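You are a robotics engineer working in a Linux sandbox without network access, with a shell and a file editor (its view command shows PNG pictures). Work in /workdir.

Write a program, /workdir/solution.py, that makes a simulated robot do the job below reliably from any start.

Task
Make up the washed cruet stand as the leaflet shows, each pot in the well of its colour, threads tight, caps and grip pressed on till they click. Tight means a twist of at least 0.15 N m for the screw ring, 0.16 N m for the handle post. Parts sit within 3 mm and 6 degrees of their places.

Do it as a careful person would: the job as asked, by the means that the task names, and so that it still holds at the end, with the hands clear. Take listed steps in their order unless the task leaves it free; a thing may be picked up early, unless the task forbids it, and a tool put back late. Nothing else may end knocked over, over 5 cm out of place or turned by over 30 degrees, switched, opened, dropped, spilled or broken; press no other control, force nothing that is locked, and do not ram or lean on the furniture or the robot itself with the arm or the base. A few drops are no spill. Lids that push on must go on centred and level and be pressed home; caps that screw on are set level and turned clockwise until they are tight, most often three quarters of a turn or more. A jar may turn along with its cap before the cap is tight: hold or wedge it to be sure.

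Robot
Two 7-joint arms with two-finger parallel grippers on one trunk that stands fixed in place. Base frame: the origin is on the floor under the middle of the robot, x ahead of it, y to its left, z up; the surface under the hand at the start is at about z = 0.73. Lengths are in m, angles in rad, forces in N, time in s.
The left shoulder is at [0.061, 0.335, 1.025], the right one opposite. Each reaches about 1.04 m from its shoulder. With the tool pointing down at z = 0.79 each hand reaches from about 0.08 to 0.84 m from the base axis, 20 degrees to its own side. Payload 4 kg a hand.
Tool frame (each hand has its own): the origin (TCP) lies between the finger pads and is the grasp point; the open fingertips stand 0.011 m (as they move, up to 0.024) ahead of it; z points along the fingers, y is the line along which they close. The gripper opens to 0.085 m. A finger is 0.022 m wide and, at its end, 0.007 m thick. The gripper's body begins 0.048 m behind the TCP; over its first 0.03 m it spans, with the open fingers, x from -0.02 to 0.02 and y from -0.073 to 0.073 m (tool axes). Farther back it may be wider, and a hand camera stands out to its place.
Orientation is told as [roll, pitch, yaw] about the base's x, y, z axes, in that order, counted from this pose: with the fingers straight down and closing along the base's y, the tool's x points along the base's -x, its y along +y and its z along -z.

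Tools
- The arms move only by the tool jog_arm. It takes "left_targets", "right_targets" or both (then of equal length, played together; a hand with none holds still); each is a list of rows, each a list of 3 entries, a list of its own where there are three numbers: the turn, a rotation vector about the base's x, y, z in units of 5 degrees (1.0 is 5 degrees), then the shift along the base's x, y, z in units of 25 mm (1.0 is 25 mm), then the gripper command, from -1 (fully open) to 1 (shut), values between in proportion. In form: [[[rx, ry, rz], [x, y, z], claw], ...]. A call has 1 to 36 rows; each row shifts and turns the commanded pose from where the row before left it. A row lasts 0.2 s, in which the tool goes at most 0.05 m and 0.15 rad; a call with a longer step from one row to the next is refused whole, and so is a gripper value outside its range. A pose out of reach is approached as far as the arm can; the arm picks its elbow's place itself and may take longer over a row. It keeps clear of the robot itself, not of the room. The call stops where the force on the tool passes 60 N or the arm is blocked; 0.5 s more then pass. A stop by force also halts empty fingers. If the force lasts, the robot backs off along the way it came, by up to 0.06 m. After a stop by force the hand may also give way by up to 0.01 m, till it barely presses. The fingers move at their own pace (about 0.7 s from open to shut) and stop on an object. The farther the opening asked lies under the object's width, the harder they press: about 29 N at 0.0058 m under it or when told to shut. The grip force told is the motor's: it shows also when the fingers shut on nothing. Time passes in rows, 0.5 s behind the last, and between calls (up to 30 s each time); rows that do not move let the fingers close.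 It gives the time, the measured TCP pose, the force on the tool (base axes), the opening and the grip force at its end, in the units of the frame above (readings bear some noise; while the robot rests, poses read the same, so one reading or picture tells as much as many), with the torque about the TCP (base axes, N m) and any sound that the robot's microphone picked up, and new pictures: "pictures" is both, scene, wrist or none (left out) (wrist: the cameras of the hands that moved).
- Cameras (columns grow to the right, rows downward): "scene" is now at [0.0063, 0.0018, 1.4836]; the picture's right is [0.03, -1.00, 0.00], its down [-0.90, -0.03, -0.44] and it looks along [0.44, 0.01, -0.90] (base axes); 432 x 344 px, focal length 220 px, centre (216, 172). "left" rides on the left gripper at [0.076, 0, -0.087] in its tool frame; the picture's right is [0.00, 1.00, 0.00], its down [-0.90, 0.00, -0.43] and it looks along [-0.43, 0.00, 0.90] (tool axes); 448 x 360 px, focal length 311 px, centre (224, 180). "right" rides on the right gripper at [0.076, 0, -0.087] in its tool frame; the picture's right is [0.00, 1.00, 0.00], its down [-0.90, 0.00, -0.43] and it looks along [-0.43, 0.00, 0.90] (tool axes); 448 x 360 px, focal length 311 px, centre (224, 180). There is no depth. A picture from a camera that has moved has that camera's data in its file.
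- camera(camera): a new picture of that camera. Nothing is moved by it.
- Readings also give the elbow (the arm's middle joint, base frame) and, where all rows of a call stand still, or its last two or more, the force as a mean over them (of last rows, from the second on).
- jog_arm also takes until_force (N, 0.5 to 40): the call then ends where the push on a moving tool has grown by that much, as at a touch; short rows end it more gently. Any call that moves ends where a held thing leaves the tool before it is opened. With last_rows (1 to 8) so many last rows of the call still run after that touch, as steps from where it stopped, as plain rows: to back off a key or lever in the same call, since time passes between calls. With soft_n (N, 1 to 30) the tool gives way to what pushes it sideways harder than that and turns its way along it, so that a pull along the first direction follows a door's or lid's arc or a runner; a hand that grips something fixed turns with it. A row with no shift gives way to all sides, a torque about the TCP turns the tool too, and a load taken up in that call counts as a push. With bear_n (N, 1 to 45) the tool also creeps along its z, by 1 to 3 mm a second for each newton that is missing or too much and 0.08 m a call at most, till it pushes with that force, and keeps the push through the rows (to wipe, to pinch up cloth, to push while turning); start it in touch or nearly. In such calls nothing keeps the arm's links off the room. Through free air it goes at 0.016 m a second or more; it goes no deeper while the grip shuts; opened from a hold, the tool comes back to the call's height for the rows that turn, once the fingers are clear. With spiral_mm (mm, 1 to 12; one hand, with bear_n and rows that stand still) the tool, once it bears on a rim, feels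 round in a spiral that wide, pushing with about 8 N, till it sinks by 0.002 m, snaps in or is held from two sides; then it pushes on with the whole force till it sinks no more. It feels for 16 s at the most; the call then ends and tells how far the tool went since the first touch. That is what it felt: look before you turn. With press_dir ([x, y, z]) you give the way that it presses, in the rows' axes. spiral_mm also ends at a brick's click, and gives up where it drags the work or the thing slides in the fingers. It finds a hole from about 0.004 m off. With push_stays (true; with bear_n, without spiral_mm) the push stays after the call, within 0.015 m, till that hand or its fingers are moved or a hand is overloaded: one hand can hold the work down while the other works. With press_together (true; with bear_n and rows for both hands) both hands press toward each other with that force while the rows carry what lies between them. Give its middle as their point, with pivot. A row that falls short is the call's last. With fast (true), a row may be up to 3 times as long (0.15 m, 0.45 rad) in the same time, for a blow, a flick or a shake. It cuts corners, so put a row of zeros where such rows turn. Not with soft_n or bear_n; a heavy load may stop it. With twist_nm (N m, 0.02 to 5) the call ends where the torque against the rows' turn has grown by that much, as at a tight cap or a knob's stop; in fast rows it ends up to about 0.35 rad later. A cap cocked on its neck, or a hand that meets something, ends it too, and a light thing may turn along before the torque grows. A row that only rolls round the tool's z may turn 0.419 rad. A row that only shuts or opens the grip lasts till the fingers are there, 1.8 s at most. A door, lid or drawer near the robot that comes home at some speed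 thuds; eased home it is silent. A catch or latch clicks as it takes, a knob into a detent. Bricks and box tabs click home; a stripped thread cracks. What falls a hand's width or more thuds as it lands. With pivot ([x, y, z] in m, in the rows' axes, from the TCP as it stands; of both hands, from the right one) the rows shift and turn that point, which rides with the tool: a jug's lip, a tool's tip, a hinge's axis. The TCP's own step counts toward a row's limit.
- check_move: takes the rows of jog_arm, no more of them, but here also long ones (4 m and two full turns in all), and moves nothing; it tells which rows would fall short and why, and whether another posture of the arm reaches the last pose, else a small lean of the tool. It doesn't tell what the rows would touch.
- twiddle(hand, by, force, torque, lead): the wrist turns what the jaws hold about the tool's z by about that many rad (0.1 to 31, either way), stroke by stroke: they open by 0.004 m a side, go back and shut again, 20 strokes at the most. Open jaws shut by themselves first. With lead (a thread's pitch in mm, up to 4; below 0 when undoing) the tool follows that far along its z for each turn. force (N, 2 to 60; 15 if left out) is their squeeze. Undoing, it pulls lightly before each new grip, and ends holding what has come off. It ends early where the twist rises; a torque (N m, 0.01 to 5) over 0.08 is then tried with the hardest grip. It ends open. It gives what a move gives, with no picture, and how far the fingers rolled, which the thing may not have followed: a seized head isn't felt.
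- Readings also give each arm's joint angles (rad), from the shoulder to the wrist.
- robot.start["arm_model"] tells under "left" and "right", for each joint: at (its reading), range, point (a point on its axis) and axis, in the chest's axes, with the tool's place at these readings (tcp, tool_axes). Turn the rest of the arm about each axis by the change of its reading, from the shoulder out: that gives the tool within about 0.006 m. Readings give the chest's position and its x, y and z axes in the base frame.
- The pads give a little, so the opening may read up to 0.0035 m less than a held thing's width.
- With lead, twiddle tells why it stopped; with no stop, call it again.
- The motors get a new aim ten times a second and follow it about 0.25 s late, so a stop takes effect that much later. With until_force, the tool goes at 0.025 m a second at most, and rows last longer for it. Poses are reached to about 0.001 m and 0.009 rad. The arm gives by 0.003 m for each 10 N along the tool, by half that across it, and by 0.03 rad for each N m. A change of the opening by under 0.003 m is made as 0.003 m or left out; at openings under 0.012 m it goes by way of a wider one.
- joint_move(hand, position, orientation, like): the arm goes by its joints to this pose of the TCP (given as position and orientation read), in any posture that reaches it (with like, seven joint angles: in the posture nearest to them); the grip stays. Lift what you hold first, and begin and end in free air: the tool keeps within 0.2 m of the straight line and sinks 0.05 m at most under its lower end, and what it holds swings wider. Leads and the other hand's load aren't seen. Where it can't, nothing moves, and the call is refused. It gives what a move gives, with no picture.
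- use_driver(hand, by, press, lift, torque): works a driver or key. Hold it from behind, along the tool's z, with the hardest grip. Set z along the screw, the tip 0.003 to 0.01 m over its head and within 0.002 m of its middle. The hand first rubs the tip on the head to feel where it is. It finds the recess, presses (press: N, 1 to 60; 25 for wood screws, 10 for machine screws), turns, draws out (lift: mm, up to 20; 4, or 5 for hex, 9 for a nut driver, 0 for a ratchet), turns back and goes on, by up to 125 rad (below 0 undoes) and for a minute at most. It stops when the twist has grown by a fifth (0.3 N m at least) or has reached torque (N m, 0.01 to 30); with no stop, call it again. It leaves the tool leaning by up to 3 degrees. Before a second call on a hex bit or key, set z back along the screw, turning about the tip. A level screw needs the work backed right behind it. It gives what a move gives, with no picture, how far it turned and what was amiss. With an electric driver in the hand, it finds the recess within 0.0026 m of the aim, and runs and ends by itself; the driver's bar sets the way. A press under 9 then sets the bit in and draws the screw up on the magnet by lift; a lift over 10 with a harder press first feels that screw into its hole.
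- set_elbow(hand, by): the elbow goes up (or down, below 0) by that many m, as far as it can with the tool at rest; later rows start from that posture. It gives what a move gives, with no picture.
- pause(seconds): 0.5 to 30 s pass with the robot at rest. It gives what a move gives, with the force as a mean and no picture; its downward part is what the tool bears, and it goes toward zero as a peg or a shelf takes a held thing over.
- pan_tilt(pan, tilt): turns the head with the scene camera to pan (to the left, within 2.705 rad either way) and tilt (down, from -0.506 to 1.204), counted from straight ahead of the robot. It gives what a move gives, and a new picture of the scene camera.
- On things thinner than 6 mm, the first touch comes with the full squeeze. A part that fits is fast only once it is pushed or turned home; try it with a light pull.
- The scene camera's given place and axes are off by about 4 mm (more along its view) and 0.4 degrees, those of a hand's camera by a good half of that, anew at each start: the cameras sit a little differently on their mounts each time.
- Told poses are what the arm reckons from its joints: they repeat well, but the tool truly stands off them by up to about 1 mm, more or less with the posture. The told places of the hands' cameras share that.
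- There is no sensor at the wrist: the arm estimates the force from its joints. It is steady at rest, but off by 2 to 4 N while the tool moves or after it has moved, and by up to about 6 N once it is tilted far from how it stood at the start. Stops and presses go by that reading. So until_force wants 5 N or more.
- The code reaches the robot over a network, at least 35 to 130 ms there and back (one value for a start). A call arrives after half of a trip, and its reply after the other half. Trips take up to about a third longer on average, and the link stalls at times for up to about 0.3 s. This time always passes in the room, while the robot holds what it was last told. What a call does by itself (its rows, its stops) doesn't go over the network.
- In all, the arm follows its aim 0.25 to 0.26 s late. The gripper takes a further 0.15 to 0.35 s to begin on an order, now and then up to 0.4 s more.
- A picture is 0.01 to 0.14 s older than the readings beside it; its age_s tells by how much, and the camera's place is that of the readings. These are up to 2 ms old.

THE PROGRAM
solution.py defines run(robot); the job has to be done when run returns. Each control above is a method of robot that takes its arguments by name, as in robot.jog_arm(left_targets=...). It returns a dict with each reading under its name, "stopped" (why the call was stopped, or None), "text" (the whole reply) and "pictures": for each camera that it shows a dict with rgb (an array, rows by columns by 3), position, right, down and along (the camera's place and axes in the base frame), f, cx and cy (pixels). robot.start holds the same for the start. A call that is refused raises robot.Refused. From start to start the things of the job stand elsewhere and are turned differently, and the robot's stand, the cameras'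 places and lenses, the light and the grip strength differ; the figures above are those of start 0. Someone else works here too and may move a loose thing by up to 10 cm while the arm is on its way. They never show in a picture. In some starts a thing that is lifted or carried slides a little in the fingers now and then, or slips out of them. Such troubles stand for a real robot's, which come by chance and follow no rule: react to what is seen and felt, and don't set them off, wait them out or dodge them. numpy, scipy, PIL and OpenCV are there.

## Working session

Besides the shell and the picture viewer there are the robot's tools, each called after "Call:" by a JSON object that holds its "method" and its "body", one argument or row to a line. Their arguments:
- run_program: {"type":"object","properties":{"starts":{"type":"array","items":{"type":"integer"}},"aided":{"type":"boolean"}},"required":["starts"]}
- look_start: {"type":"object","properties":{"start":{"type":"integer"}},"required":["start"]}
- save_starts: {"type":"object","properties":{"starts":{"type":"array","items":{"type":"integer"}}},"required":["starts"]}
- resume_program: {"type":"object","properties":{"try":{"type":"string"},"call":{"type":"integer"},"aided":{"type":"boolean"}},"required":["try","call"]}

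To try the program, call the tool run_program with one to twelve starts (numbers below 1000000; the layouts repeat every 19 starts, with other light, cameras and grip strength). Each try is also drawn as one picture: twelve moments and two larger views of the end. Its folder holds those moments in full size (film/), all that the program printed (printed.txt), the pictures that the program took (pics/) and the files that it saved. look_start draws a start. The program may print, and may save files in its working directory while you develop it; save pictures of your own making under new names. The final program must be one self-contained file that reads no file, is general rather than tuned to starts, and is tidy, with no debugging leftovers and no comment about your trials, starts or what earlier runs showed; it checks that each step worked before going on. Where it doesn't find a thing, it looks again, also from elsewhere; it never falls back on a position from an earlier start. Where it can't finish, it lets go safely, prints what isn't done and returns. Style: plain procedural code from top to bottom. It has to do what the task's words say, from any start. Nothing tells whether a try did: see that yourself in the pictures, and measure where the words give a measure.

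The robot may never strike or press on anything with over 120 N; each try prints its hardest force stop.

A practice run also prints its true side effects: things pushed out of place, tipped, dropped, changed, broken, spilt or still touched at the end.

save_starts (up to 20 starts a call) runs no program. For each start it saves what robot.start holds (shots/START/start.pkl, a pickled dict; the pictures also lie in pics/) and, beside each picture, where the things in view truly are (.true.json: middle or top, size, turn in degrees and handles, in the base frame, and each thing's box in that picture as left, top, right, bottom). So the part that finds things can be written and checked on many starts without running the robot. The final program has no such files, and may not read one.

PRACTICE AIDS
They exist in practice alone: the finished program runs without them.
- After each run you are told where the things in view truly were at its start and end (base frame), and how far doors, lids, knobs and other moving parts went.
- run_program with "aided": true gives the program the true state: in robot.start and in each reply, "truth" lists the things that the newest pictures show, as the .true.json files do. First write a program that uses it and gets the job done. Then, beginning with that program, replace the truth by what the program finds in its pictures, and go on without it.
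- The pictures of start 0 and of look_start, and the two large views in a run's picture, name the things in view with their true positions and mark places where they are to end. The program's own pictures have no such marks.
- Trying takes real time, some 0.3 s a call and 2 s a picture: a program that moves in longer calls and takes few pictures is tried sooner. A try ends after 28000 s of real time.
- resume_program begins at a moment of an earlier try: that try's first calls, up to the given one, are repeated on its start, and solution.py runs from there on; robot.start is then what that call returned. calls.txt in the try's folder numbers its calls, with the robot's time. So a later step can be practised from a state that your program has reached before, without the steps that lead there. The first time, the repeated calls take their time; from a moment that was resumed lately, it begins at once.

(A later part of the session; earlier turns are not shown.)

```bash
cd /workdir; cat dev/brief.sh; cat dev/show.sh; W=150 bash dev/brief.sh 031_start135 'STEP blue shaker' 60
```

```text
# brief.sh run from-pattern n : non-call log lines after the first match
grep -v '^   #' runs/$1/out.txt | grep -A$3 -m${4:-1} -E "$2" | grep -v 'follow_tray\|first_look' | sed 's/est-true/e/; s/ yaw [-0-9.]*//' | cut -c1-${W:-190}
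# show.sh run pattern before after [count]
grep -m${5:-1} -B$3 -A$4 -E "$2" runs/$1/out.txt | sed 's/ M\[[^]]*\]//; s/{.pictures.: .wrist.}/PIC/; s/stopped in row/row/; s/the force on the tool changed by as much as was asked/touch/' | cut -c1-230
STEP blue shaker blue
 choose_hold: blue shaker [602.2 -467.6 736.9] sh 0.73 sc 4.3 tilt 0.0/0.0 e [0.2 -0.6 -1.1] right cost 0.4 polar None tool 0 
 settle: blue shaker [602.0 -467.6 737.5] sh 0.62 sc 4.2 tilt 0.0/0.0 e [-0.0 -0.6 -0.5] 
 settle: blue shaker [602.0 -467.5 737.6] sh 0.60 sc 4.1 tilt 0.0/0.0 e [-0.0 -0.5 -0.4] 
DROP blue shaker row 8 from [601.8 -467.6 737.6] at [558.4 -347.5 979.7]
!! trouble: test drop
 take_stock: gone [] changed ['blue shaker [529.1 -365.2 757.4] sh 0.42 sc 0.9 tilt 89.9/90.0 e [0.6 -1.4 -0.6] by False', 'white shaker [488.0 -466.5
 take_stock: gone [] changed ['white shaker [490.0 -460.0 758.1] sh 0.60 sc 3.0 tilt 90.1/90.0 e [0.0 -1.7 0.1] by [1.9 6.5 5.0]'] 3.7s
 settle: blue shaker [528.8 -364.7 757.7] sh 0.46 sc 1.4 tilt 90.2/90.0 e [0.2 -0.8 -0.4] 
 choose_hold: blue shaker [528.8 -364.7 757.7] sh 0.46 sc 1.4 tilt 90.2/90.0 e [0.2 -0.8 -0.4] right cost 4.3 polar 0.0 tool 40 
 take_stock: gone ['sifter'] changed [] 2.3s
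 settle: blue shaker [528.8 -364.3 758.6] sh 0.48 sc 1.6 tilt 90.0/90.0 e [0.1 -0.4 0.6] 
 fit_in_hand: True [0.42, 0.5, 0.48, 0.32, 0.37] shaker grip [-52.2 0.9 57.3] ax -50.2 tilt 0.3/7.0 e [0.4 1.8 1.0] 
 choose_hold: blue shaker [374.8 189.9 738.0] sh 0.48 sc 0.0 tilt 0.0/0.0 e [1.8 5.9 0.0] right cost 0.1 polar None tool 0 
!! trouble: the shaker is not where it was taken to be
 take_stock: gone [] changed ['blue shaker [848.2 -258.2 753.3] sh 0.86 sc 1.8 tilt 97.0/90.0 e [344.2 234.6 -8.7] by False'] 2.3s
 take_stock: gone ['shaker'] changed [] 10.5s
!! trouble: the shaker has been moved
 take_stock: gone [] changed ['blue shaker [848.3 -258.3 753.6] sh 0.82 sc 1.8 tilt 97.4/90.0 e [344.3 234.6 -8.7] by False'] 2.3s
 take_stock: gone ['shaker'] changed [] 9.0s
!! trouble: the shaker has been moved
 take_stock: gone [] changed ['blue shaker [848.0 -258.3 753.5] sh 0.82 sc 1.8 tilt 97.4/90.0 e [344.0 234.7 -8.7] by False'] 3.2s
 take_stock: gone ['shaker'] changed [] 9.7s
!! trouble: the shaker has been moved
 take_stock: gone [] changed ['blue shaker [847.9 -258.0 752.9] sh 0.77 sc 1.5 tilt 95.7/90.0 e [343.6 234.2 -8.4] by False'] 2.3s
 take_stock: gone ['shaker'] changed [] 8.0s
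!! trouble: the shaker has been moved
 take_stock: gone [] changed ['blue shaker [848.4 -258.6 753.3] sh 0.80 sc 1.7 tilt 97.0/90.0 e [344.4 234.6 -8.7] by False'] 1.7s
 take_stock: gone ['shaker'] changed [] 8.6s
!! trouble: the shaker has been moved
 take_stock: gone [] changed ['blue shaker [848.0 -258.5 754.1] sh 0.81 sc 2.0 tilt 98.0/90.0 e [344.0 234.0 -8.5] by False'] 2.8s
 take_stock: gone ['shaker'] changed [] 9.1s
!! trouble: the shaker has been moved
 take_stock: gone [] changed ['blue shaker [847.9 -257.9 752.8] sh 0.79 sc 1.6 tilt 96.4/90.0 e [343.7 234.5 -8.8] by False'] 3.6s
 take_stock: gone ['shaker'] changed [] 9.1s
!! trouble: the shaker has been moved
 take_stock: gone [] changed ['blue shaker [847.8 -258.0 753.1] sh 0.80 sc 1.6 tilt 96.0/90.0 e [343.6 234.4 -8.3] by False'] 3.4s
 take_stock: gone ['shaker'] changed [] 8.4s
!! trouble: the shaker has been moved
 take_stock: gone [] changed ['blue shaker [848.2 -258.7 753.9] sh 0.83 sc 1.9 tilt 97.2/90.0 e [344.3 234.4 -8.2] by False'] 2.7s
 take_stock: gone ['shaker'] changed [] 7.1s
!! trouble: the shaker has been moved
 take_stock: gone [] changed ['blue shaker [298.7 -647.0 730.1] sh 0.45 sc 0.5 tilt 0.0/90.0 e [-173.3 -161.0 5.1] by False'] 11.8s
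 choose_hold: blue shaker [298.7 -647.0 730.1] sh 0.45 sc 0.5 tilt 0.0/90.0 e [-173.3 -161.0 5.1] right cost 0.6 polar None tool 0 
 take_stock: gone ['shaker'] changed [] 4.1s
!! trouble: the shaker has been moved
 take_stock: gone [] changed ['blue shaker [848.1 -257.7 753.0] sh 0.79 sc 1.6 tilt 95.4/90.0 e [343.9 234.7 -8.1] by False'] 2.7s
 take_stock: gone ['shaker'] changed [] 7.5s
!! trouble: the shaker has been moved
```

```bash
cd /workdir; cat dev/src/57_parts.py
```

```text
# ---------------------------------------------------------------------------------------------
# Finding the parts. A part has a shape, a colour, a foot and an axis.
# ---------------------------------------------------------------------------------------------

LEVEL = 0.12  # a part that leans less than this stands upright


@lru_cache(maxsize=None)
def balance_point(shape):
    """The height of a shape's centre of mass over its foot."""
    filled = solid(shape) @ (np.arange(160) + 0.5)
    return (filled @ np.arange(len(filled)) / filled.sum() - 8) / 4000


@lru_cache(maxsize=None)
def rests(shape):
    """The angles from upright at which a shape lies still on level ground."""
    profile = np.array(PROFILES[shape], np.float32)
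    hull = cv2.convexHull(np.vstack([profile, profile * np.float32([-1, 1])]))[:, 0]
    centre, angles = np.array([0, 1000 * balance_point(shape)]), []
    for a, b in zip(hull, np.roll(hull, -1, axis=0)):
        if (a + b)[0] >= 0 and (centre - a) @ unit(b - a) > 1 and (centre - b) @ unit(a - b) > 1:
            angles.append(float(np.arccos(np.clip(unit(b - a)[0], -1, 1))))
    return sorted(angles)


def middle_of(part):
    return part.foot + part.axis * HEIGHT[part.shape] / 2


def tilt_of(part):
    return angle_between(part.axis, UP)


def ground_under(job, points):
    local = np.abs((points - job.board.foot) @ turn_z(job.board.yaw))[..., :2]
    return np.where((local < BOARD_HALF).all(axis=-1), BOARD_Z, TABLE_Z)


def on_open_table(job, points):
    """Which of the points are over the table, and not in the leaflet's lee."""
    table = copy_of(job.board, foot=job.board.foot + turn_z(job.board.yaw) @ TABLE_MIDDLE)
    return (slab_gap(table, TABLE_HALF, 1, points) < 0) & (leaflet_gap(job.leaflet, points) > 0.01)


def laid(shape, centre, polar, azimuth):
    """A shape that rests on the level of a point, with its middle over that point."""
    axis = turn_z(azimuth) @ turn_y(polar) @ UP
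    lowest = min(z * np.cos(polar) - r * np.sin(polar) for r, z in PROFILES[shape]) / 1000
    foot = centre - (axis - axis[2] * UP) * HEIGHT[shape] / 2 - lowest * UP
    return Thing(shape=shape, foot=foot, axis=axis)


def sees(view, points):
    """Which of the points lie in the picture, clear of the fingers."""
    return sample(view.free, project(view, points)) > 0.9


def views_of(views, point, most=4):
    """The nearest views in which the surroundings of a point show."""
    about = point + grid(0.012, 0.012, 0.012)
    showing = [view for view in views if sees(view, about).mean() > 0.6]
    return sorted(showing, key=lambda view: distance(view.eye, point))[:most]


def tones(view, pixels):
    """Median log red/green, blue/green and brightness at some pixels."""
    r, g, b = np.median(np.log(sample(view.image, pixels) + 6), axis=0)
    return np.array([r - g, b - g, (r + g + b) / 3])


def colour_fits(job, part, views):
    """For each colour, how well it suits what the views show of a part (0 at best)."""
    found = []
    for view in views:
        if view.board is None:
            points = job.board.foot + (BOARD_Z - TABLE_Z) * UP + grid(0.16, 0.44, 0.02)
            points = points[sees(view, points) & (slab_gap(job.tray, TRAY_HALF, 1, points) > 0.02)]
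            view.board = tones(view, project(view, points)) if len(points) > 5 else np.nan
        points = unhidden(round_edges(part, view), view, [])[0]
        if len(points) > 5 and np.isfinite(view.board).all():
            pixels = project(view, 0.72 * points + 0.28 * points.mean(axis=0))
            found.append(tones(view, pixels) - view.board)
    seen = np.median(found, axis=0) if found else None
    return {colour: -np.log1p((((seen - mean) / spread) ** 2).sum() / 4) if found else 0.0
            for colour, (mean, spread) in COLOURS.items()}


def fit_part(part, views, others=(), level=False, reaches=(4, 3, 2)):
    """Refines a part's pose. Notes the share of its edges that are matched, and a score that
    grows with their length."""
    for stage in (reaches[:-1], reaches[-1:]):
        sights = [(view, unhidden(round_edges(part, view), view, others)) for view in views]
        spread = [0.005, 0.005] + ([0.0005, 0, 0, 0] if level else [0.004, 0.15, 0.15, 0.15])
        pivot = middle_of(part)
        move, share, weight = align(sights, pivot, spread, stage)
        part.foot = pivot + move[:3] + turn(move[3:]) @ (part.foot - pivot)
        part.axis = turn(move[3:]) @ part.axis
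    part.share = share * min(1.0, weight / 15)
    part.score = (part.share - 0.25) * np.sqrt(weight / len(views))
    return part


def busy_spots(job, views, centre, half, height, known):
    """Spots of an area over which the views show bent edges that nothing known explains."""
    points = np.array([*centre[:2], BOARD_Z + height]) + grid(*half, 0.005)
    total, count = np.zeros(len(points)), np.zeros(len(points))
    bulks = [job.tray.foot + np.array(rectangle(TRAY_HALF, 0) + rectangle(TRAY_HALF, WELL_RIM))
             @ turn_z(job.tray.yaw).T,
             job.leaflet.foot + np.array(leaflet_corners()) @ turn_z(job.leaflet.yaw).T]
    bulks += [skin(part) for part in known]
    for view in views:
        unexplained = view.free.copy()
        for corners in bulks:
            blot(unexplained, project(view, corners), 4)
        field = view.field[..., :2] * unexplained[..., None]
        field *= np.clip(3 * np.linalg.norm(field, axis=2) - 0.8, 0, 1)[..., None]
        size = 0.01 * view.f / (view.eye[2] - BOARD_Z)
        blurred = cv2.GaussianBlur(np.dstack([field, np.linalg.norm(field, axis=2)]), (0, 0), size)
        bent = size * (blurred[..., 2] - np.linalg.norm(blurred[..., :2], axis=2))
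        pixels = project(view, points)
        shows = sample(cv2.GaussianBlur(unexplained, (0, 0), size / 2), pixels) > 0.6
        total += shows * np.log(sample(bent, pixels) + 0.1)
        count += shows
    busy = (np.exp(total / np.maximum(count, 1)) - 0.1) * (count > 0) * on_open_table(job, points)
    busy = busy.reshape(len(np.unique(points[:, 0])), -1)
    peaks = ((busy == cv2.dilate(busy, np.ones((9, 9)))) & (busy > 0.35)).ravel()
    return points[peaks][np.argsort(-busy.ravel()[peaks])] + (0.012 - height) * UP


def guesses(job, views, spot, shape, polars):
    """For each of some angles from upright, a shape's pose near a spot that suits best."""
    found = []
    for polar in polars:
        lying = 0.8 < polar < 3
        reach = 0.015 + min(HEIGHT[shape], 0.1) * (0.45 if polar == 0 or lying else 0.2)
        shifts = grid(reach, reach, 0.003)
        if not 0 < polar < 0.8:
            shifts[:, 2] = ground_under(job, spot + shifts) - TABLE_Z
        count = int(max(14, 300 * HEIGHT[shape])) if lying else 8 if 0 < polar < 3 else 1
        tried = [laid(shape, np.array([*spot[:2], TABLE_Z]), polar, 2 * np.pi * k / count)
                 for k in range(count)]
        for part in tried:
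            edges = [thinned(round_edges(part, view), 40) for view in views]
            scores = sum(scan(view, e, shifts) for view, e in zip(views, edges))
            part.score = scores.max() / np.sqrt(len(views) * sum(e[2].sum() for e in edges))
            part.foot = part.foot + shifts[scores.argmax()]
        found.append(max(tried, key=lambda part: part.score))
    return found


def kind_of(part):
    return part.shape, part.colour


def loose(job):
    """The parts that are neither in a hand nor in their places."""
    return [part for part in job.parts if part.step is None and part not in job.held.values()]


def weigh(job, guess, views, kinds, others, level):
    """Fits a guessed part to the views and gives it in each colour that its shape comes in."""
    part = Thing(shape=guess.shape, foot=guess.foot, axis=guess.axis, views=views, level=level)
    fit_part(part, views, others, level)
    if not level and tilt_of(part) < LEVEL:
        under = np.r_[middle_of(part)[:2], ground_under(job, middle_of(part))]
        return weigh(job, laid(part.shape, under, 0.0, 0.0), views, kinds, others, True)
    points = skin(part)
    afloat = abs(ground_gap(job, points).min())
    if min(abs(tilt_of(part) - polar) for polar in rests(part.shape)) > 0.2:
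        gaps = [slab_gap(job.tray, TRAY_HALF, 1, points)] + [part_gap(o, points) for o in others]
        propped = np.ptp(ground_under(job, points)) > 0 or np.min(gaps) < 0.004
        part.score -= 0.0 if propped else 1.5
    part.score -= np.interp(tilt_of(part), [0, 0.01, 2.3, 2.8], [0, 0.5, 0.6, 1.2])
    part.score -= min(1.0, 150 * max(0, afloat - 0.003))
    fits = colour_fits(job, part, views)
    return [copy_of(part, colour=colour, score=part.score + 0.7 * fits[colour])
            for shape, colour in kinds if shape == part.shape]


def explain(job, views, spot, kinds, others):
    """The ways in which a part of one of the kinds could be what the views show at a spot."""
    views = views_of(views, spot)
    if not views:
        return []
    fits = colour_fits(job, Thing(shape='sifter', foot=spot - 0.006 * UP, axis=UP), views)
    liking = {shape: max(fits[c] for s, c in kinds if s == shape) for shape, _ in kinds}

    def best_of(guessed, count):
        return sorted(guessed, key=lambda part: -part.score - 0.5 * liking[part.shape])[:count]

    standing = best_of([guesses(job, views, spot, shape, [0.0])[0] for shape in liking], 5)
    found = [o for part in standing for o in weigh(job, part, views, kinds, others, True)]
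    best = max(found, key=lambda part: part.score)
    inland = slab_gap(job.board, BOARD_HALF, 1, best.foot[None])[0] < -0.012
    if best.share < (0.55 if inland else 0.8):
        toppled = [part for shape in liking if liking[shape] > max(fits.values()) - 1.2
                   for part in guesses(job, views, spot, shape, [0.35, 0.65] + rests(shape)[1:])]
        found += [o for part in standing[:2] + best_of(toppled, 6)
                  for o in weigh(job, part, views, kinds, others, False)]
    return found


def overlap(a, b):
    return distance(a.foot, b.foot) < 0.2 and any(
        part_gap(one, middle_of(other)[None])[0] < 0.004
        or part_gap(one, skin(other)).min() < -0.005 for one, other in ((a, b), (b, a)))


def still_there(job, part, views):
    trial = fit_part(copy_of(part), views, located(job, [part]), level=True)
    return trial.share > 0.2 and distance(trial.foot, part.foot) < 0.004


def assign(options, needs, known):
    """Gives the best options to the parts that are astray; needs holds the score each must have."""
    chosen = {}
    for option in sorted(options, key=lambda option: -option.score):
        ways = {part: 0.0 if part.foot is None else distance(part.foot, option.foot)
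                for part in needs if part not in chosen and kind_of(part) == kind_of(option)
                and option.score > needs[part]}
        if ways and min(ways.values()) < 0.16 and not any(
                overlap(option, other) for other in known + list(chosen.values())):
            chosen[min(ways, key=ways.get)] = option
    return chosen


def take_stock(job, views, centre, half):
    """Checks the loose parts against new views, and looks in an area for those that are astray.
    Gives the parts that have left their places and were not found."""
    needs, gone = {}, []
    for part in loose(job):
        showing = [] if part.foot is None else views_of(views, middle_of(part))
        if showing and still_there(job, part, showing):
            part.views = views_of(part.views + showing, middle_of(part))
        else:
            needs[part] = 0.5 if showing or part.foot is None else 2.0
            gone += [part] if showing else []
    known, kinds = located(job, gone), sorted({kind_of(part) for part in needs})
    options, tried, chosen = [], [], {}
    for height in (0.012, 0.012, 0.088, 0.055, 0.03, 0.012) if needs else ():
        sure = {part: option for part, option in chosen.items() if option.score > 1.5}
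        if height > 0.012 and not any(HEIGHT[part.shape] > height for part in needs
                                      if needs[part] < 1 and part not in sure):
            continue
        sure = known + list(sure.values())
        spots = [spot for spot in busy_spots(job, views, centre, half, height, sure)[:40]
                 if all(distance(spot, other) > 0.01 for other in tried)]
        tried += spots
        options = [option if option.score > 1.5 else
                   weigh(job, option, option.views, [kind_of(option)], sure, option.level)[0]
                   for option in options
                   if option.score > 1.5 or option.score > 0.2 and not any(
                       overlap(option, other) for other in sure)]
        options += [option for spot in spots for option in explain(job, views, spot, kinds, sure)]
        chosen = assign(options, needs, known)
    for part, option in chosen.items():
        vars(part).update(vars(option))
    return [part for part in gone if part not in chosen]


def end_for_end(part):
    return copy_of(part, foot=part.foot + HEIGHT[part.shape] * part.axis, axis=-part.axis)


def way_of_top(part, view):
    """Which way a part's top points, if a near view shows whether one end bears its mark."""
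    (radius, marked), sight = END_MARKS[part.shape], view.eye - middle_of(part)
    outward = part.axis * np.sign(sight @ part.axis)
    end = middle_of(part) + outward * HEIGHT[part.shape] / 2
    ring = np.array([turn_onto(UP, outward) @ turn_z(k * np.pi / 24)[0] for k in range(48)])
    shows = sees(view, end + radius * ring)
    if np.linalg.norm(sight) > 0.22 or unit(sight) @ outward < 0.6 or shows.mean() < 0.6:
        return None
    circles = [normals(view, end + r * ring[shows], np.cross(outward, ring[shows]))
               for r in radius - np.arange(0, 0.004, 0.0005)]
    clear = np.max([(sample(view.field, pixels)[:, :2] * pattern).sum(axis=1)
                    for pixels, _, pattern in circles], axis=0)
    return outward * marked * np.sign(clear.mean() - 0.5)


def settle(job, part):
    """Works out afresh, from the nearest views of a part, what it is and how it lies. One that
    has been handled or has fallen may also be the wrong way up."""
    others, kinds = located(job, [part]), sorted({kind_of(other) for other in loose(job)})
    spot = np.array([*middle_of(part)[:2], BOARD_Z + 0.012])
    refitted = weigh(job, part, part.views, kinds, others, tilt_of(part) < 0.01)
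    options = explain(job, part.views, spot, kinds, others) + refitted
    if part.shape in END_MARKS and part.last_seen is not None and part.views:
        way = way_of_top(refitted[0], part.views[0])
        part.top_way = part.top_way if way is None else way
        options += weigh(job, end_for_end(refitted[0]), part.views, kinds, others, False)
        options = [o for o in options if o.shape != part.shape or o.axis @ part.top_way > -0.5]
    best = max((option for option in options if overlap(option, part)), default=None,
               key=lambda option: option.score + 0.3 * (kind_of(option) == kind_of(part)))
    if best is not None and kind_of(best) == kind_of(part) and best.score > 0.2:
        vars(part).update(vars(best))
        return
    lose(part)
    if best is not None and best.score > 1.0:
        vars(min((other for other in loose(job) if kind_of(other) == kind_of(best)),
                 key=lambda other: other.score)).update(vars(best))
    raise Trouble('the %s is not where it was taken to be' % part.shape)


def lose(part, near=None):
    part.last_seen = part.foot if near is None else near
    part.foot, part.views, part.score, part.top_way = None, [], 0.0, np.zeros(3)
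```

```bash
cd /workdir; cat dev/src/60_look.py
```

```text
# ---------------------------------------------------------------------------------------------
# Looking
# ---------------------------------------------------------------------------------------------

def view_of(job, hand, point, heading, height=0.0, lean=0.0):
    """A hand's view of a point from a little way off, looking in about the given direction."""
    arm, most = job.arms[hand], 0.45 if lean else 2.3
    park(job, other_hand(hand))
    inward = bearing(arm, point) + np.pi
    yaw = inward + np.clip(wrap(heading - inward), -most, most)
    p = np.array([*point[:2], height]) + turn_z(yaw) @ [0.2 * lean - 0.045, 0, 0]
    p[0], R = max(p[0], 0.27), tool_axes(yaw, lean)
    while leaflet_gap(job.leaflet, hand_at(*cruising(job, hand, p, R), FULL_OPEN)).min() < 0.03:
        p[0] -= 0.02
    if job.claw[hand] < FULL_OPEN:
        move(job, hand, way_up(job, hand) + [FULL_OPEN])
    return travel(job, hand, p, R, look=True)


def survey_views(job, variant):
    """Each hand goes along its half of the board and back, looking the way it goes. Later
    surveys look from somewhat different places."""
    views, dice = [], np.random.default_rng(variant)
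    for hand, side in zip(HANDS, (1, -1)):
        for stop in ((-0.04, 0.50, -1.6), (0.04, 0.32, -1.6), (-0.04, 0.10, -1.6), (0, 0.02, np.pi),
                     (0.03, 0, 1.7), (-0.04, 0.22, 1.6), (0.04, 0.42, 1.6)):
            x, y, heading = stop + (variant > 0) * dice.uniform(-1, 1, 3) * (0.1, 0.1, 0.7)
            point = job.board.foot + [x, side * y, 0]
            views.append(view_of(job, hand, point, side * heading, 0.98))
    return views


def take_stock_of_table(job, views):
    for part in take_stock(job, views, job.board.foot + [0.06, 0, 0], (0.25, 0.68)):
        lose(part)


def first_look(job):
    """Finds the furniture with the head's camera, and then everything with those of the hands."""
    for hand in HANDS:
        park(job, hand)
    for variant, (pan, tilt) in enumerate(((0.0, 1.05), (0.25, 0.95), (-0.25, 1.15))):
        picture = ask(job, 'pan_tilt', pan=pan, tilt=tilt)['pictures']['scene']
        if find_furniture(job, make_view(picture, 'scene')) < 0.3:
            continue
        views, rough = survey_views(job, variant), job.tray
        job.tray = search_slab(views, tray_edges, rough.foot, grid(0.03, 0.03, 0.002),
                               rough.yaw + np.linspace(-0.04, 0.04, 5))
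        calibrate(job, views)
        if fit_slab(job.tray, views, tray_edges) < 0.4:
            continue
        job.board = search_slab(views, board_edges, job.board.foot, grid(0.045, 0.03, 0.002),
                                job.board.yaw + np.linspace(-0.05, 0.05, 13))
        job.leaflet.foot = job.leaflet.foot + job.tray.foot - rough.foot
        fit_slab(job.board, views, board_edges)
        fit_slab(job.leaflet, views, leaflet_edges, reaches=(12, 8, 5, 3))
        take_stock_of_table(job, views)
        return
    raise Trouble('the board with the tray and the leaflet was not found')


def nearer_hand(job, point):
    return min(HANDS, key=lambda hand: abs(distance(job.arms[hand].shoulder[:2], point[:2]) - 0.45)
               + 0.08 * is_parked(job, hand))


def look_round(job, point):
    """Views of a point from two sides; the tool leans out toward one that is far away."""
    hand = nearer_hand(job, point)
    arm = job.arms[hand]
    side = 1 if job.now[hand + '_joint angles'][6] * arm.senses[6] < 0 else -1
    lean = 0.85 if distance(arm.shoulder[:2], point[:2]) > 0.76 else 0.0
    return [view_of(job, hand, point, bearing(arm, point) + np.pi + side * by, lean=lean)
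            for by in (1.1, -1.1)]


def check_on(job, part, views):
    """Takes stock round a part that is to be picked up, and refines its pose."""
    if part in take_stock(job, views, middle_of(part), (0.15, 0.15)):
        lose(part)
        raise Trouble('the %s has been moved' % part.shape)
    settle(job, part)


def search(job, place):
    """Takes stock round a place or, if none is given, all over the board."""
    if place is not None:
        take_stock(job, look_round(job, place), place, (0.2, 0.24))
    else:
        job.surveys += 1
        views = survey_views(job, job.surveys)
        follow_tray(job, views)
        take_stock_of_table(job, views)


def find_part(job, step):
    """A loose part for a step. One that is lost is sought where it was, and then in turn over the
    board and on the table behind it."""
    parts = [part for part in loose(job) if kind_of(part) == (step.shape, step.colour)]
    places = [part.last_seen for part in parts if part.last_seen is not None][:1] + [None]
    for x in (0.88, 0.93):
        places += [np.array([x, job.board.foot[1] + y, TABLE_Z]) for y in (0.46, -0.46)] + [None]
    while places and all(part.foot is None for part in parts):
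        search(job, places.pop(0))
    seat = on_tray(job.tray, step.spot)
    return min((part for part in parts if part.foot is not None), default=None,
               key=lambda part: distance(part.foot, seat) + tilt_of(part))


def seated(job):
    return [part for part in job.parts if part.step is not None]


def follow_tray(job, views):
    """Refits the tray, with what stands in it, to new views; gives whether it was found."""
    def stand_edges(tray, view):
        parts = [Thing(shape=part.shape, foot=on_tray(tray, part.step.spot, part.step.height),
                       axis=UP) for part in seated(job)]
        edges = [unhidden(tray_edges(tray, view), view, parts + located(job, seated(job)))]
        for part in parts:
            points, tangents, weights = unhidden(round_edges(part, view), view,
                                                 [other for other in parts if other is not part])
            edges.append((points, tangents, 0.3 * weights))
        return joined(edges)

    tray = copy_of(job.tray)
    share = fit_slab(tray, views, stand_edges)
    if share < 0.4:
        moved = search_slab(views, stand_edges, tray.foot, grid(0.13, 0.13, 0.003),
                            tray.yaw + np.linspace(-0.6, 0.6, 41))
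        tray, share = max((tray, share), (moved, fit_slab(moved, views, stand_edges)),
                          key=lambda found: found[1])
    if share < 0.25:
        return False
    job.tray = tray
    for part in seated(job):
        part.foot = on_tray(tray, part.step.spot, part.step.height)
    return True


def squared(axis):
    """A held part's axis (tool frame) as the fingers set it: along their pads, or across them."""
    return unit(axis * ([1, 0, 1] if abs(axis[1]) < 0.7 else [0, 1, 0]))


def fit_in_hand(job, hand, view):
    """Refits a held part's pose between the fingers, where it may have slid or swung, and then
    blots it out of the view. Gives whether it showed there."""
    part, (p, R) = job.held[hand], pose(job, hand)
    inside, fits = copy_of(view, eye=(view.eye - p) @ R, axes=view.axes @ R), []
    for slide, swing in [(0.0, 0.0)] + [(0.014, swing) for swing in (0.0, -0.15, 0.15, -0.3, 0.3)]:
        held = Thing(shape=part.shape, foot=turn_y(swing) @ part.grip_foot,
                     axis=turn_y(swing) @ part.grip_axis)
        edges = unhidden(round_edges(held, inside), inside, [])
        slides = grid(slide, slide, 0.001)[:, [0, 2, 1]]
        scores = scan(inside, edges, slides) / (edges[2].sum() + 1)
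        held.foot = held.foot + slides[np.argmax(scores - 15 * np.linalg.norm(slides, axis=1))]
        spread = [0.001, 0.0004, 0.0006 if slide else 0.0002, 0.003, 0.05 if swing else 0.01, 0]
        for reaches in ((4, 3), (2, 2)):
            edges, pivot = unhidden(round_edges(held, inside), inside, []), middle_of(held)
            step, share, _ = align([(inside, edges)], pivot, spread, reaches)
            held.foot = pivot + step[:3] + turn(step[3:]) @ (held.foot - pivot)
            held.axis = turn(step[3:]) @ held.axis
        fits.append((share - 0.07 * (slide > 0) - 0.05 * (swing != 0), held))
    share, held = max(fits, key=lambda fit: fit[0])
    if share > 0.2:
        part.grip_foot, part.grip_axis = held.foot, squared(held.axis)
    blot(view.free, project(inside, part_points(part.shape, part.grip_foot, part.grip_axis)), 4)
    view.soft *= view.free[..., None]
    return share > 0.2
```

```bash
cd /workdir; cat dev/src/80_work.py
```

```text
# ---------------------------------------------------------------------------------------------
# Picking up and putting down
# ---------------------------------------------------------------------------------------------

def clear_of(part, p, R, margin):
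    """The point over p at which the fingers are by a margin above a part."""
    return p + UP * (skin(part)[:, 2].max() + margin - hand_at(p, R, 0.03)[:, 2].min())


def pick_up(job, part, hold):
    """Looks at the part from above and again from close by, takes it, and checks the grip."""
    hand, planned, p, R = hold.hand, copy_of(part), hold.p, hold.R
    park(job, other_hand(hand))
    job.claw[hand] = hold.width + SPARE
    view = travel(job, hand, p, R, look=R[2, 2] < -0.9)
    for last in (False, True):
        if last:
            view = come_down(job, hand, clear_of(part, p, R, 0.02), R, look=True)
        if view is not None:
            check_on(job, part, [view])
        swing = turn_onto(planned.axis, part.axis)
        p, R = middle_of(part) + swing @ (hold.p - middle_of(planned)), swing @ hold.R
        if (distance(p, hold.p) > 0.015 or angle_between(planned.axis, part.axis) > 0.15
                or hold_cost(job, hand, p, R, hold.width, [part]) == np.inf):
            raise Trouble('the %s needs another hold' % part.shape)
    rise = unit(UP - R[:, 1] * R[2, 1])
    way = straight(job.aim[hand], p + rise * (job.aim[hand][0] - p)[2] * 0.9, R)
    if jog(job, hand, way + straight(way[-1], p, step=0.005), until_force=8)['stopped']:
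        raise Trouble('the fingers met something on their way to the %s' % part.shape)
    jog(job, hand, [0.0])
    if abs(opening_of(job, hand) + 0.0007 - hold.width) > 0.004:
        move(job, hand, [hold.width + SPARE + 0.01] + straight(job.aim[hand], p + 0.08 * UP))
        raise Trouble('the fingers missed the %s' % part.shape)
    p, R = pose(job, hand)
    part.grip_foot, part.grip_axis = (part.foot - p) @ R, squared(part.axis @ R)
    part.grip_foot[1] = -part.grip_axis[1] * HEIGHT[part.shape] / 2
    part.width, job.held[hand] = opening_of(job, hand), part
    lose(part)


def let_go(job, hand, force=0.0):
    """Eases off, opens the fingers and rises clear of the part; gives the view from there."""
    part, (p, R) = job.held[hand], job.aim[hand]
    eased = (p + GIVE * force * UP, R)
    jog(job, hand, [eased, part.width + SPARE - 0.003])
    job.held[hand] = None
    return move(job, hand, straight(job.aim[hand], clear_of(part, *eased, 0.05)), look=True)


def put_down(job, hand, polar, step):
    """Lowers the held part onto a free piece of the board, at an angle from upright."""
    part, hold = job.held[hand], free_place(job, hand, polar, step)
    view = travel(job, hand, hold.p, hold.R, look=True)
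    fit_in_hand(job, hand, view)
    take_stock(job, [view], hold.spot, (0.1, 0.1))
    lying, p, R = setting_down(part, polar)
    about = turn_z(hold.yaw)
    lying.foot, lying.axis = hold.spot + about @ lying.foot, about @ lying.axis
    p, R = hold.spot + about @ p, about @ R
    if min(room(job, skin(lying)), room(job, hand_at(p, R, part.width + SPARE))) < 0.001:
        raise Trouble('the place for the %s is not free' % part.shape)
    come_down(job, hand, p + 0.06 * UP, R)
    come_down(job, hand, p + 0.012 * UP, R)
    jog(job, hand, straight(job.aim[hand], p - 0.003 * UP, step=0.002), until_force=5)
    part.foot, part.axis = lying.foot, lying.axis
    if rights_itself(part.shape, polar):
        part.foot, part.axis = np.r_[lying.foot[:2], BOARD_Z], UP
    part.top_way = part.axis
    take_stock(job, [let_go(job, hand)], hold.spot, (0.1, 0.1))


def empty_hands(job, step):
    """Puts down whatever is still held, and notes it if a part has slipped out."""
    for hand, part in job.held.items():
        if part is None:
            if job.claw[hand] < opening_of(job, hand) - 0.004:
                jog(job, hand, [opening_of(job, hand) + SPARE])
            continue
        jog(job, hand, [job.aim[hand]] * 3)
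        part.step = None
        lose(part, pose(job, hand)[0])
        if opening_of(job, hand) < 0.004:
            job.held[hand] = None
        else:
            lean = angle_between(part.grip_axis, -UP)
            put_down(job, hand, min(rests(part.shape), key=lambda polar: abs(polar - lean)
                                    + 0.9 * (polar > 0) * (lean < 1.1)), step)


# ---------------------------------------------------------------------------------------------
# Fitting the parts
# ---------------------------------------------------------------------------------------------

# Screwed parts: how far over their seats the threads meet, and the turns that run them down.
THREADS = {'post': (0.0055, 4.7), 'ring': (0.0062, 3.4)}
SNAP_FITS = ('dust cap', 'grip', 'cap')


def press(job, hand, force, **options):
    """Bears down with a force until the tool has come to rest."""
    jog(job, hand, [job.aim[hand]] * 7, bear_n=force, press_dir=[0, 0, -1], **options)


def held_foot(job, hand):
    p, R = pose(job, hand)
    return p + R @ job.held[hand].grip_foot


def line_up(job, hand, step):
    """Brings the held part over its seat by two looks at both; gives the tool's pose to seat it."""
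    part, under = job.held[hand], below(job, step)
    mouth = max([BOARD_Z + STUD_TOP] + [other.foot[2] + HEIGHT[other.shape] for other in under])
    seat, (_, p, R) = on_tray(job.tray, step.spot, step.height), resting(part, 0.0)
    hold, views = holds_about(job, hand, seat, p, R, part.width, under)[0], []
    hover = (mouth + 0.012 - seat[2]) * UP
    for last in (False, True):
        if hold.cost == np.inf:
            raise Trouble('the hand has no room at the seat of the %s' % part.shape)
        views.append(come_down(job, hand, hold.p + hover, hold.R, look=True) if last
                     else travel(job, hand, hold.p, hold.R, look=True))
        if not fit_in_hand(job, hand, views[-1]) and last:
            raise Trouble('the %s does not show between the fingers' % part.shape)
        if not follow_tray(job, views[-1:]):
            raise Trouble('the tray does not show')
        planned, seat = seat, on_tray(job.tray, step.spot, step.height)
        if distance(planned, seat) > 0.01:
            return line_up(job, hand, step)
        take_stock(job, views[-1:], seat, (0.12, 0.12))
        _, p, R = resting(part, 0.0)
        hold.p, hold.R = seat + turn_z(hold.yaw) @ p, turn_z(hold.yaw) @ R
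        hold.cost = hold_cost(job, hand, hold.p, hold.R, part.width, under)
    move(job, hand, straight(job.aim[hand], hold.p + hover - 0.003 * UP, hold.R))
    return hold.p, hold.R


def insert(job, hand, step):
    """Lowers the held part onto its seat by touch, and feels round if it hangs on a rim."""
    home = BOARD_Z + step.height + THREADS.get(step.shape, [0.0])[0]
    for slack in (0.007,) * 3 if step.shape in SNAP_FITS else (0.0028, 0.0033, 0.0038):
        p, R = line_up(job, hand, step)
        job.snapped = False
        jog(job, hand, straight(job.aim[hand], p - 0.003 * UP, R, step=0.004), until_force=6)
        press(job, hand, 9)
        if held_foot(job, hand)[2] > home + slack:
            press(job, hand, 10, spiral_mm=4)
        if opening_of(job, hand) < job.held[hand].width - 0.004:
            raise Trouble('the %s slipped out' % step.shape)
        if held_foot(job, hand)[2] < home + slack:
            return
    raise Trouble('the %s does not go onto its seat' % step.shape)


def touch_top(job, hand, part):
    """Sets the fingertips on top of a seated part; gives how high it stands over its seat."""
    arm, opening = job.arms[hand], 0.0155 if part.shape == 'ring' else 0.0
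    for lean in (0.0,) if part.shape in THREADS else (0.0, 0.15, 0.3):
        R = tool_axes(bearing(arm, part.foot) + np.pi + 0.5, lean)
        p = part.foot + HEIGHT[part.shape] * UP - R @ [-0.011 * (lean > 0), 0, tip_reach(opening)]
        if strain(arm, p + 0.014 * UP, R) < np.inf:
            break
    way = straight(job.aim[hand], np.r_[job.aim[hand][0][:2], p[2] + 0.014])
    move(job, hand, way + sweep(job, hand, way[-1], (p + 0.014 * UP, R)) + [opening])
    jog(job, hand, straight(job.aim[hand], p - 0.006 * UP, step=0.003), until_force=6)
    press(job, hand, 8)
    return pose(job, hand)[0][2] - p[2]


def lift_off(job, hand, force):
    """Takes the fingertips off a part that they have pressed on."""
    p, R = job.aim[hand]
    for _ in range(2):
        if not jog(job, hand, straight(job.aim[hand], p + (GIVE * force + 0.014) * UP))['stopped']:
            return


def wind(job, hand, part, turns, rise):
    """Runs a screwed part down its thread, stroke by stroke, pressing so that nothing turns along.
    It stands higher than its seat by the given rise at first."""
    (tips, width), arm, turned = GRASP[part.shape], job.arms[hand], 0.0
    while turned < turns:
        left = rise * max(0.0, 1 - turned / (turns - 0.5))
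        p = part.foot + (left + tips + tip_reach(width)) * UP
        eased = (job.aim[hand][0] + GIVE * 8 * UP, job.aim[hand][1])
        back = job.now[hand + '_joint angles'][6] * arm.senses[6] + 2.0
        R = tool_axes(np.arctan2(-eased[1][1, 0], -eased[1][0, 0]))
        way = straight(eased, np.r_[p[:2], eased[0][2]], R)
        jog(job, hand, [eased, width + 0.011] + way + swung(way[-1], p, back))
        move(job, hand, straight(job.aim[hand], p) + [0.0])
        if abs(opening_of(job, hand) - width) > 0.004:
            raise Trouble('the fingers missed the %s' % part.shape)
        jog(job, hand, [job.aim[hand]] * 3 + swung(job.aim[hand], job.aim[hand][0], -4.0), bear_n=8)
        turned += 4.0 / (2 * np.pi)
    jog(job, hand, [(job.aim[hand][0] + GIVE * 8 * UP, job.aim[hand][1]), width + 0.011])


def tighten_ring(job, hand, part):
    """With the fingertips bearing hard on the ring, the shaker stays put while it is turned."""
    for stroke in range(3):
        if stroke and abs(touch_top(job, hand, part)) > 0.003:
            lift_off(job, hand, 8)
            raise Trouble('the fingertips are not on top of the ring')
        (p, R), height = job.aim[hand], pose(job, hand)[0][2]
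        p = p + 0.002 * unit((job.arms[hand].shoulder - p) * [1, 1, 0])
        way = straight(job.aim[hand], p, step=0.0005) + [(p, R)] * 3
        way += swung((p, R), p, -0.4, step=0.06)
        jog(job, hand, way + way[-1:] * 3, bear_n=42)
        if pose(job, hand)[0][2] < height - 0.003:
            jog(job, hand, [pose(job, hand), 2 * RADIUS['ring'] + SPARE])
            raise Trouble('the fingertips slid off the ring')
        lift_off(job, hand, 42)


def tighten_post(job, part):
    """The fingers slip on the shaft, so the last twist is given from the side, on the foot."""
    centre, width, holds = part.foot + 0.011 * UP, 2 * RADIUS['post'], []
    for hand, lean in product(HANDS, np.radians((-38, -45, 50, 57))):
        R = tool_axes(0.0, lean)
        p = (0.004 - tip_reach(width)) * R[:, 2]
        for hold in holds_about(job, hand, centre, p, R, width, [part])[:8]:
            end = swung((hold.p, hold.R), centre, -0.3)[-1]
            hold.cost += hold_cost(job, hand, *end, width, [part]) + abs(lean)
            holds.append(hold)
    hold = min(holds, key=lambda hold: hold.cost + 3 * is_parked(job, hold.hand))
    if hold.cost == np.inf:
        raise Trouble('neither hand has room at the foot of the post')
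    hand, stroke = hold.hand, swung((hold.p, hold.R), centre, -0.3, step=0.05)
    park(job, other_hand(hand))
    job.claw[hand] = width + SPARE
    travel(job, hand, hold.p, hold.R)
    come_down(job, hand, hold.p + 0.03 * UP, hold.R)
    move(job, hand, straight(job.aim[hand], hold.p, hold.R, step=0.01))
    for _ in range(2):
        jog(job, hand, [0.0])
        if abs(opening_of(job, hand) - width) > 0.005:
            raise Trouble('the fingers missed the foot of the post')
        jog(job, hand, stroke + [width + SPARE] + stroke[::-2] + [(hold.p, hold.R)])
    move(job, hand, straight(job.aim[hand], hold.p + 0.05 * UP, step=0.02))


def screw_home(job, hand, part):
    """Turns a part that sits on its thread until it is down, and then tight."""
    rise, turns = THREADS[part.shape]
    job.held[hand] = None
    for slack in (0.002, 0.0025, 0.003):
        wind(job, hand, part, turns, rise)
        rise, turns = touch_top(job, hand, part), 1.2
        if rise < slack:
            break
        lift_off(job, hand, 8)
    else:
        job.faults.append('the %s is not screwed down' % part.shape)
        return
    if part.shape == 'ring':
        tighten_ring(job, hand, part)
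    else:
        lift_off(job, hand, 8)
        tighten_post(job, part)


def push_home(job, hand, part):
    """Presses the held part home, a snap fit until it clicks; gives the view after letting go."""
    force = 9 if part.step.height < WELL_RIM else 13
    for force in ((18, 24) if part.shape in SNAP_FITS else (force,)):
        press(job, hand, force)
        if job.snapped:
            break
    return let_go(job, hand, force)


def click_home(job, hand, part):
    """Presses harder than the grip can bear, with the fingertips on top of the part."""
    touch_top(job, hand, part)
    press(job, hand, 36)
    lift_off(job, hand, 36)
    if not job.snapped:
        job.faults.append('the %s was not heard to click' % part.shape)


def shows_seated(job, part, views, rise):
    foot = part.foot + rise * UP
    trial = fit_part(copy_of(part, foot=foot), views, located(job, [part]), level=True)
    return trial.share > 0.2 and distance(trial.foot, foot) < 0.003


def check_seated(job, part, view, rises=(0.0,)):
    """Makes sure, if need be from more sides, that a part is on its seat or a rise above it."""
    for last in (False, True):
        views = look_round(job, part.foot) if last else [view]
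        follow_tray(job, views)
        if any(shows_seated(job, part, views, rise) for rise in rises):
            return
    part.step = None
    lose(part)
    raise Trouble('the %s is not in its place' % part.shape)


def view_over(job, hand, part):
    return view_of(job, hand, part.foot, bearing(job.arms[hand], part.foot) + np.pi)


def make_fast(job, hand, part):
    """Screws or presses home a part that is on its seat, and looks whether it is there."""
    view = None
    if part.shape in THREADS:
        screw_home(job, hand, part)
    elif job.held[hand] is part:
        view = push_home(job, hand, part)
    if part.shape in SNAP_FITS and not job.snapped:
        click_home(job, hand, part)
        view = None
    hand = other_hand(hand) if is_parked(job, hand) else hand
    check_seated(job, part, view or view_over(job, hand, part))


def bring(job, part, step):
    """Takes a loose part onto its seat and gives the hand that holds it there. A part that lies,
    or stands badly for that, is only put down in a better way."""
    if tilt_of(part) > LEVEL:
        check_on(job, part, look_round(job, middle_of(part)))
    hold = choose_hold(job, part, step)
    pick_up(job, part, hold)
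    if hold.polar is not None:
        put_down(job, hold.hand, hold.polar, step)
        return None
    insert(job, hold.hand, step)
    part.step, part.axis, part.foot = step, UP, on_tray(job.tray, step.spot, step.height)
    return hold.hand


def make_step(job, step):
    """Does one step of the leaflet, starting afresh after any trouble; gives whether it is done.
    The more attempts fail, the more the choice among the holds is left to chance."""
    for attempt in range(16):
        job.whim = 0.5 * max(0, attempt - 4)
        try:
            empty_hands(job, step)
            part = next((part for part in seated(job) if part.step is step), None)
            if part is not None:
                hand = min(HANDS, key=seating_costs(job, step)[0].get)
                check_seated(job, part, view_over(job, hand, part), (0.0, 0.003, 0.006))
            else:
                part = find_part(job, step)
                if part is None:
                    return False
                hand = bring(job, part, step)
            if hand is not None:
                make_fast(job, hand, part)
                return True
        except (Trouble, job.robot.Refused) as trouble:
            print('trouble:', trouble)
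    return False


def give_up(job, step):
    """Lets go of what is still held, if need be by lowering it where it is."""
    try:
        empty_hands(job, step)
    except (Trouble, job.robot.Refused):
        for hand in [hand for hand in HANDS if job.held[hand] is not None]:
            low = np.r_[job.aim[hand][0][:2], TABLE_Z]
            jog(job, hand, straight(job.aim[hand], low, step=0.005), until_force=6)
            jog(job, hand, [job.held[hand].width + SPARE])
            job.held[hand] = None


def run(robot):
    start = robot.start
    steps = [Thing(shape=s, colour=c, spot=spot, height=z) for s, c, spot, z in STEPS]
    job = Thing(robot=robot, now=start, snapped=False, surveys=0, faults=[], arms={}, aim={},
                claw={}, held={}, mounts={}, whim=0.0, dice=np.random.default_rng(0),
                parts=[Thing(shape=step.shape, colour=step.colour, step=None, foot=None, axis=UP,
                             views=[], score=0.0, last_seen=None, top_way=np.zeros(3))
                       for step in steps])
    for hand in HANDS:
        job.arms[hand] = read_arm(start['arm_model'][hand], np.array(start['chest position']))
        job.aim[hand], job.claw[hand] = pose(job, hand), FULL_OPEN
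        job.held[hand], job.mounts[hand] = None, np.zeros(6)
    try:
        first_look(job)
        while steps and make_step(job, steps[0]):
            steps.pop(0)
        if steps:
            give_up(job, steps[0])
        for hand in HANDS:
            park(job, hand)
    except (Trouble, robot.Refused) as trouble:
        print('trouble:', trouble)
    for step in steps:
        print('not done: the %s %s for the %s spot' % (step.colour, step.shape, step.spot))
    for fault in job.faults:
        print('not done:', fault)
    if not steps and not job.faults:
        print('the cruet stand is made up')
```

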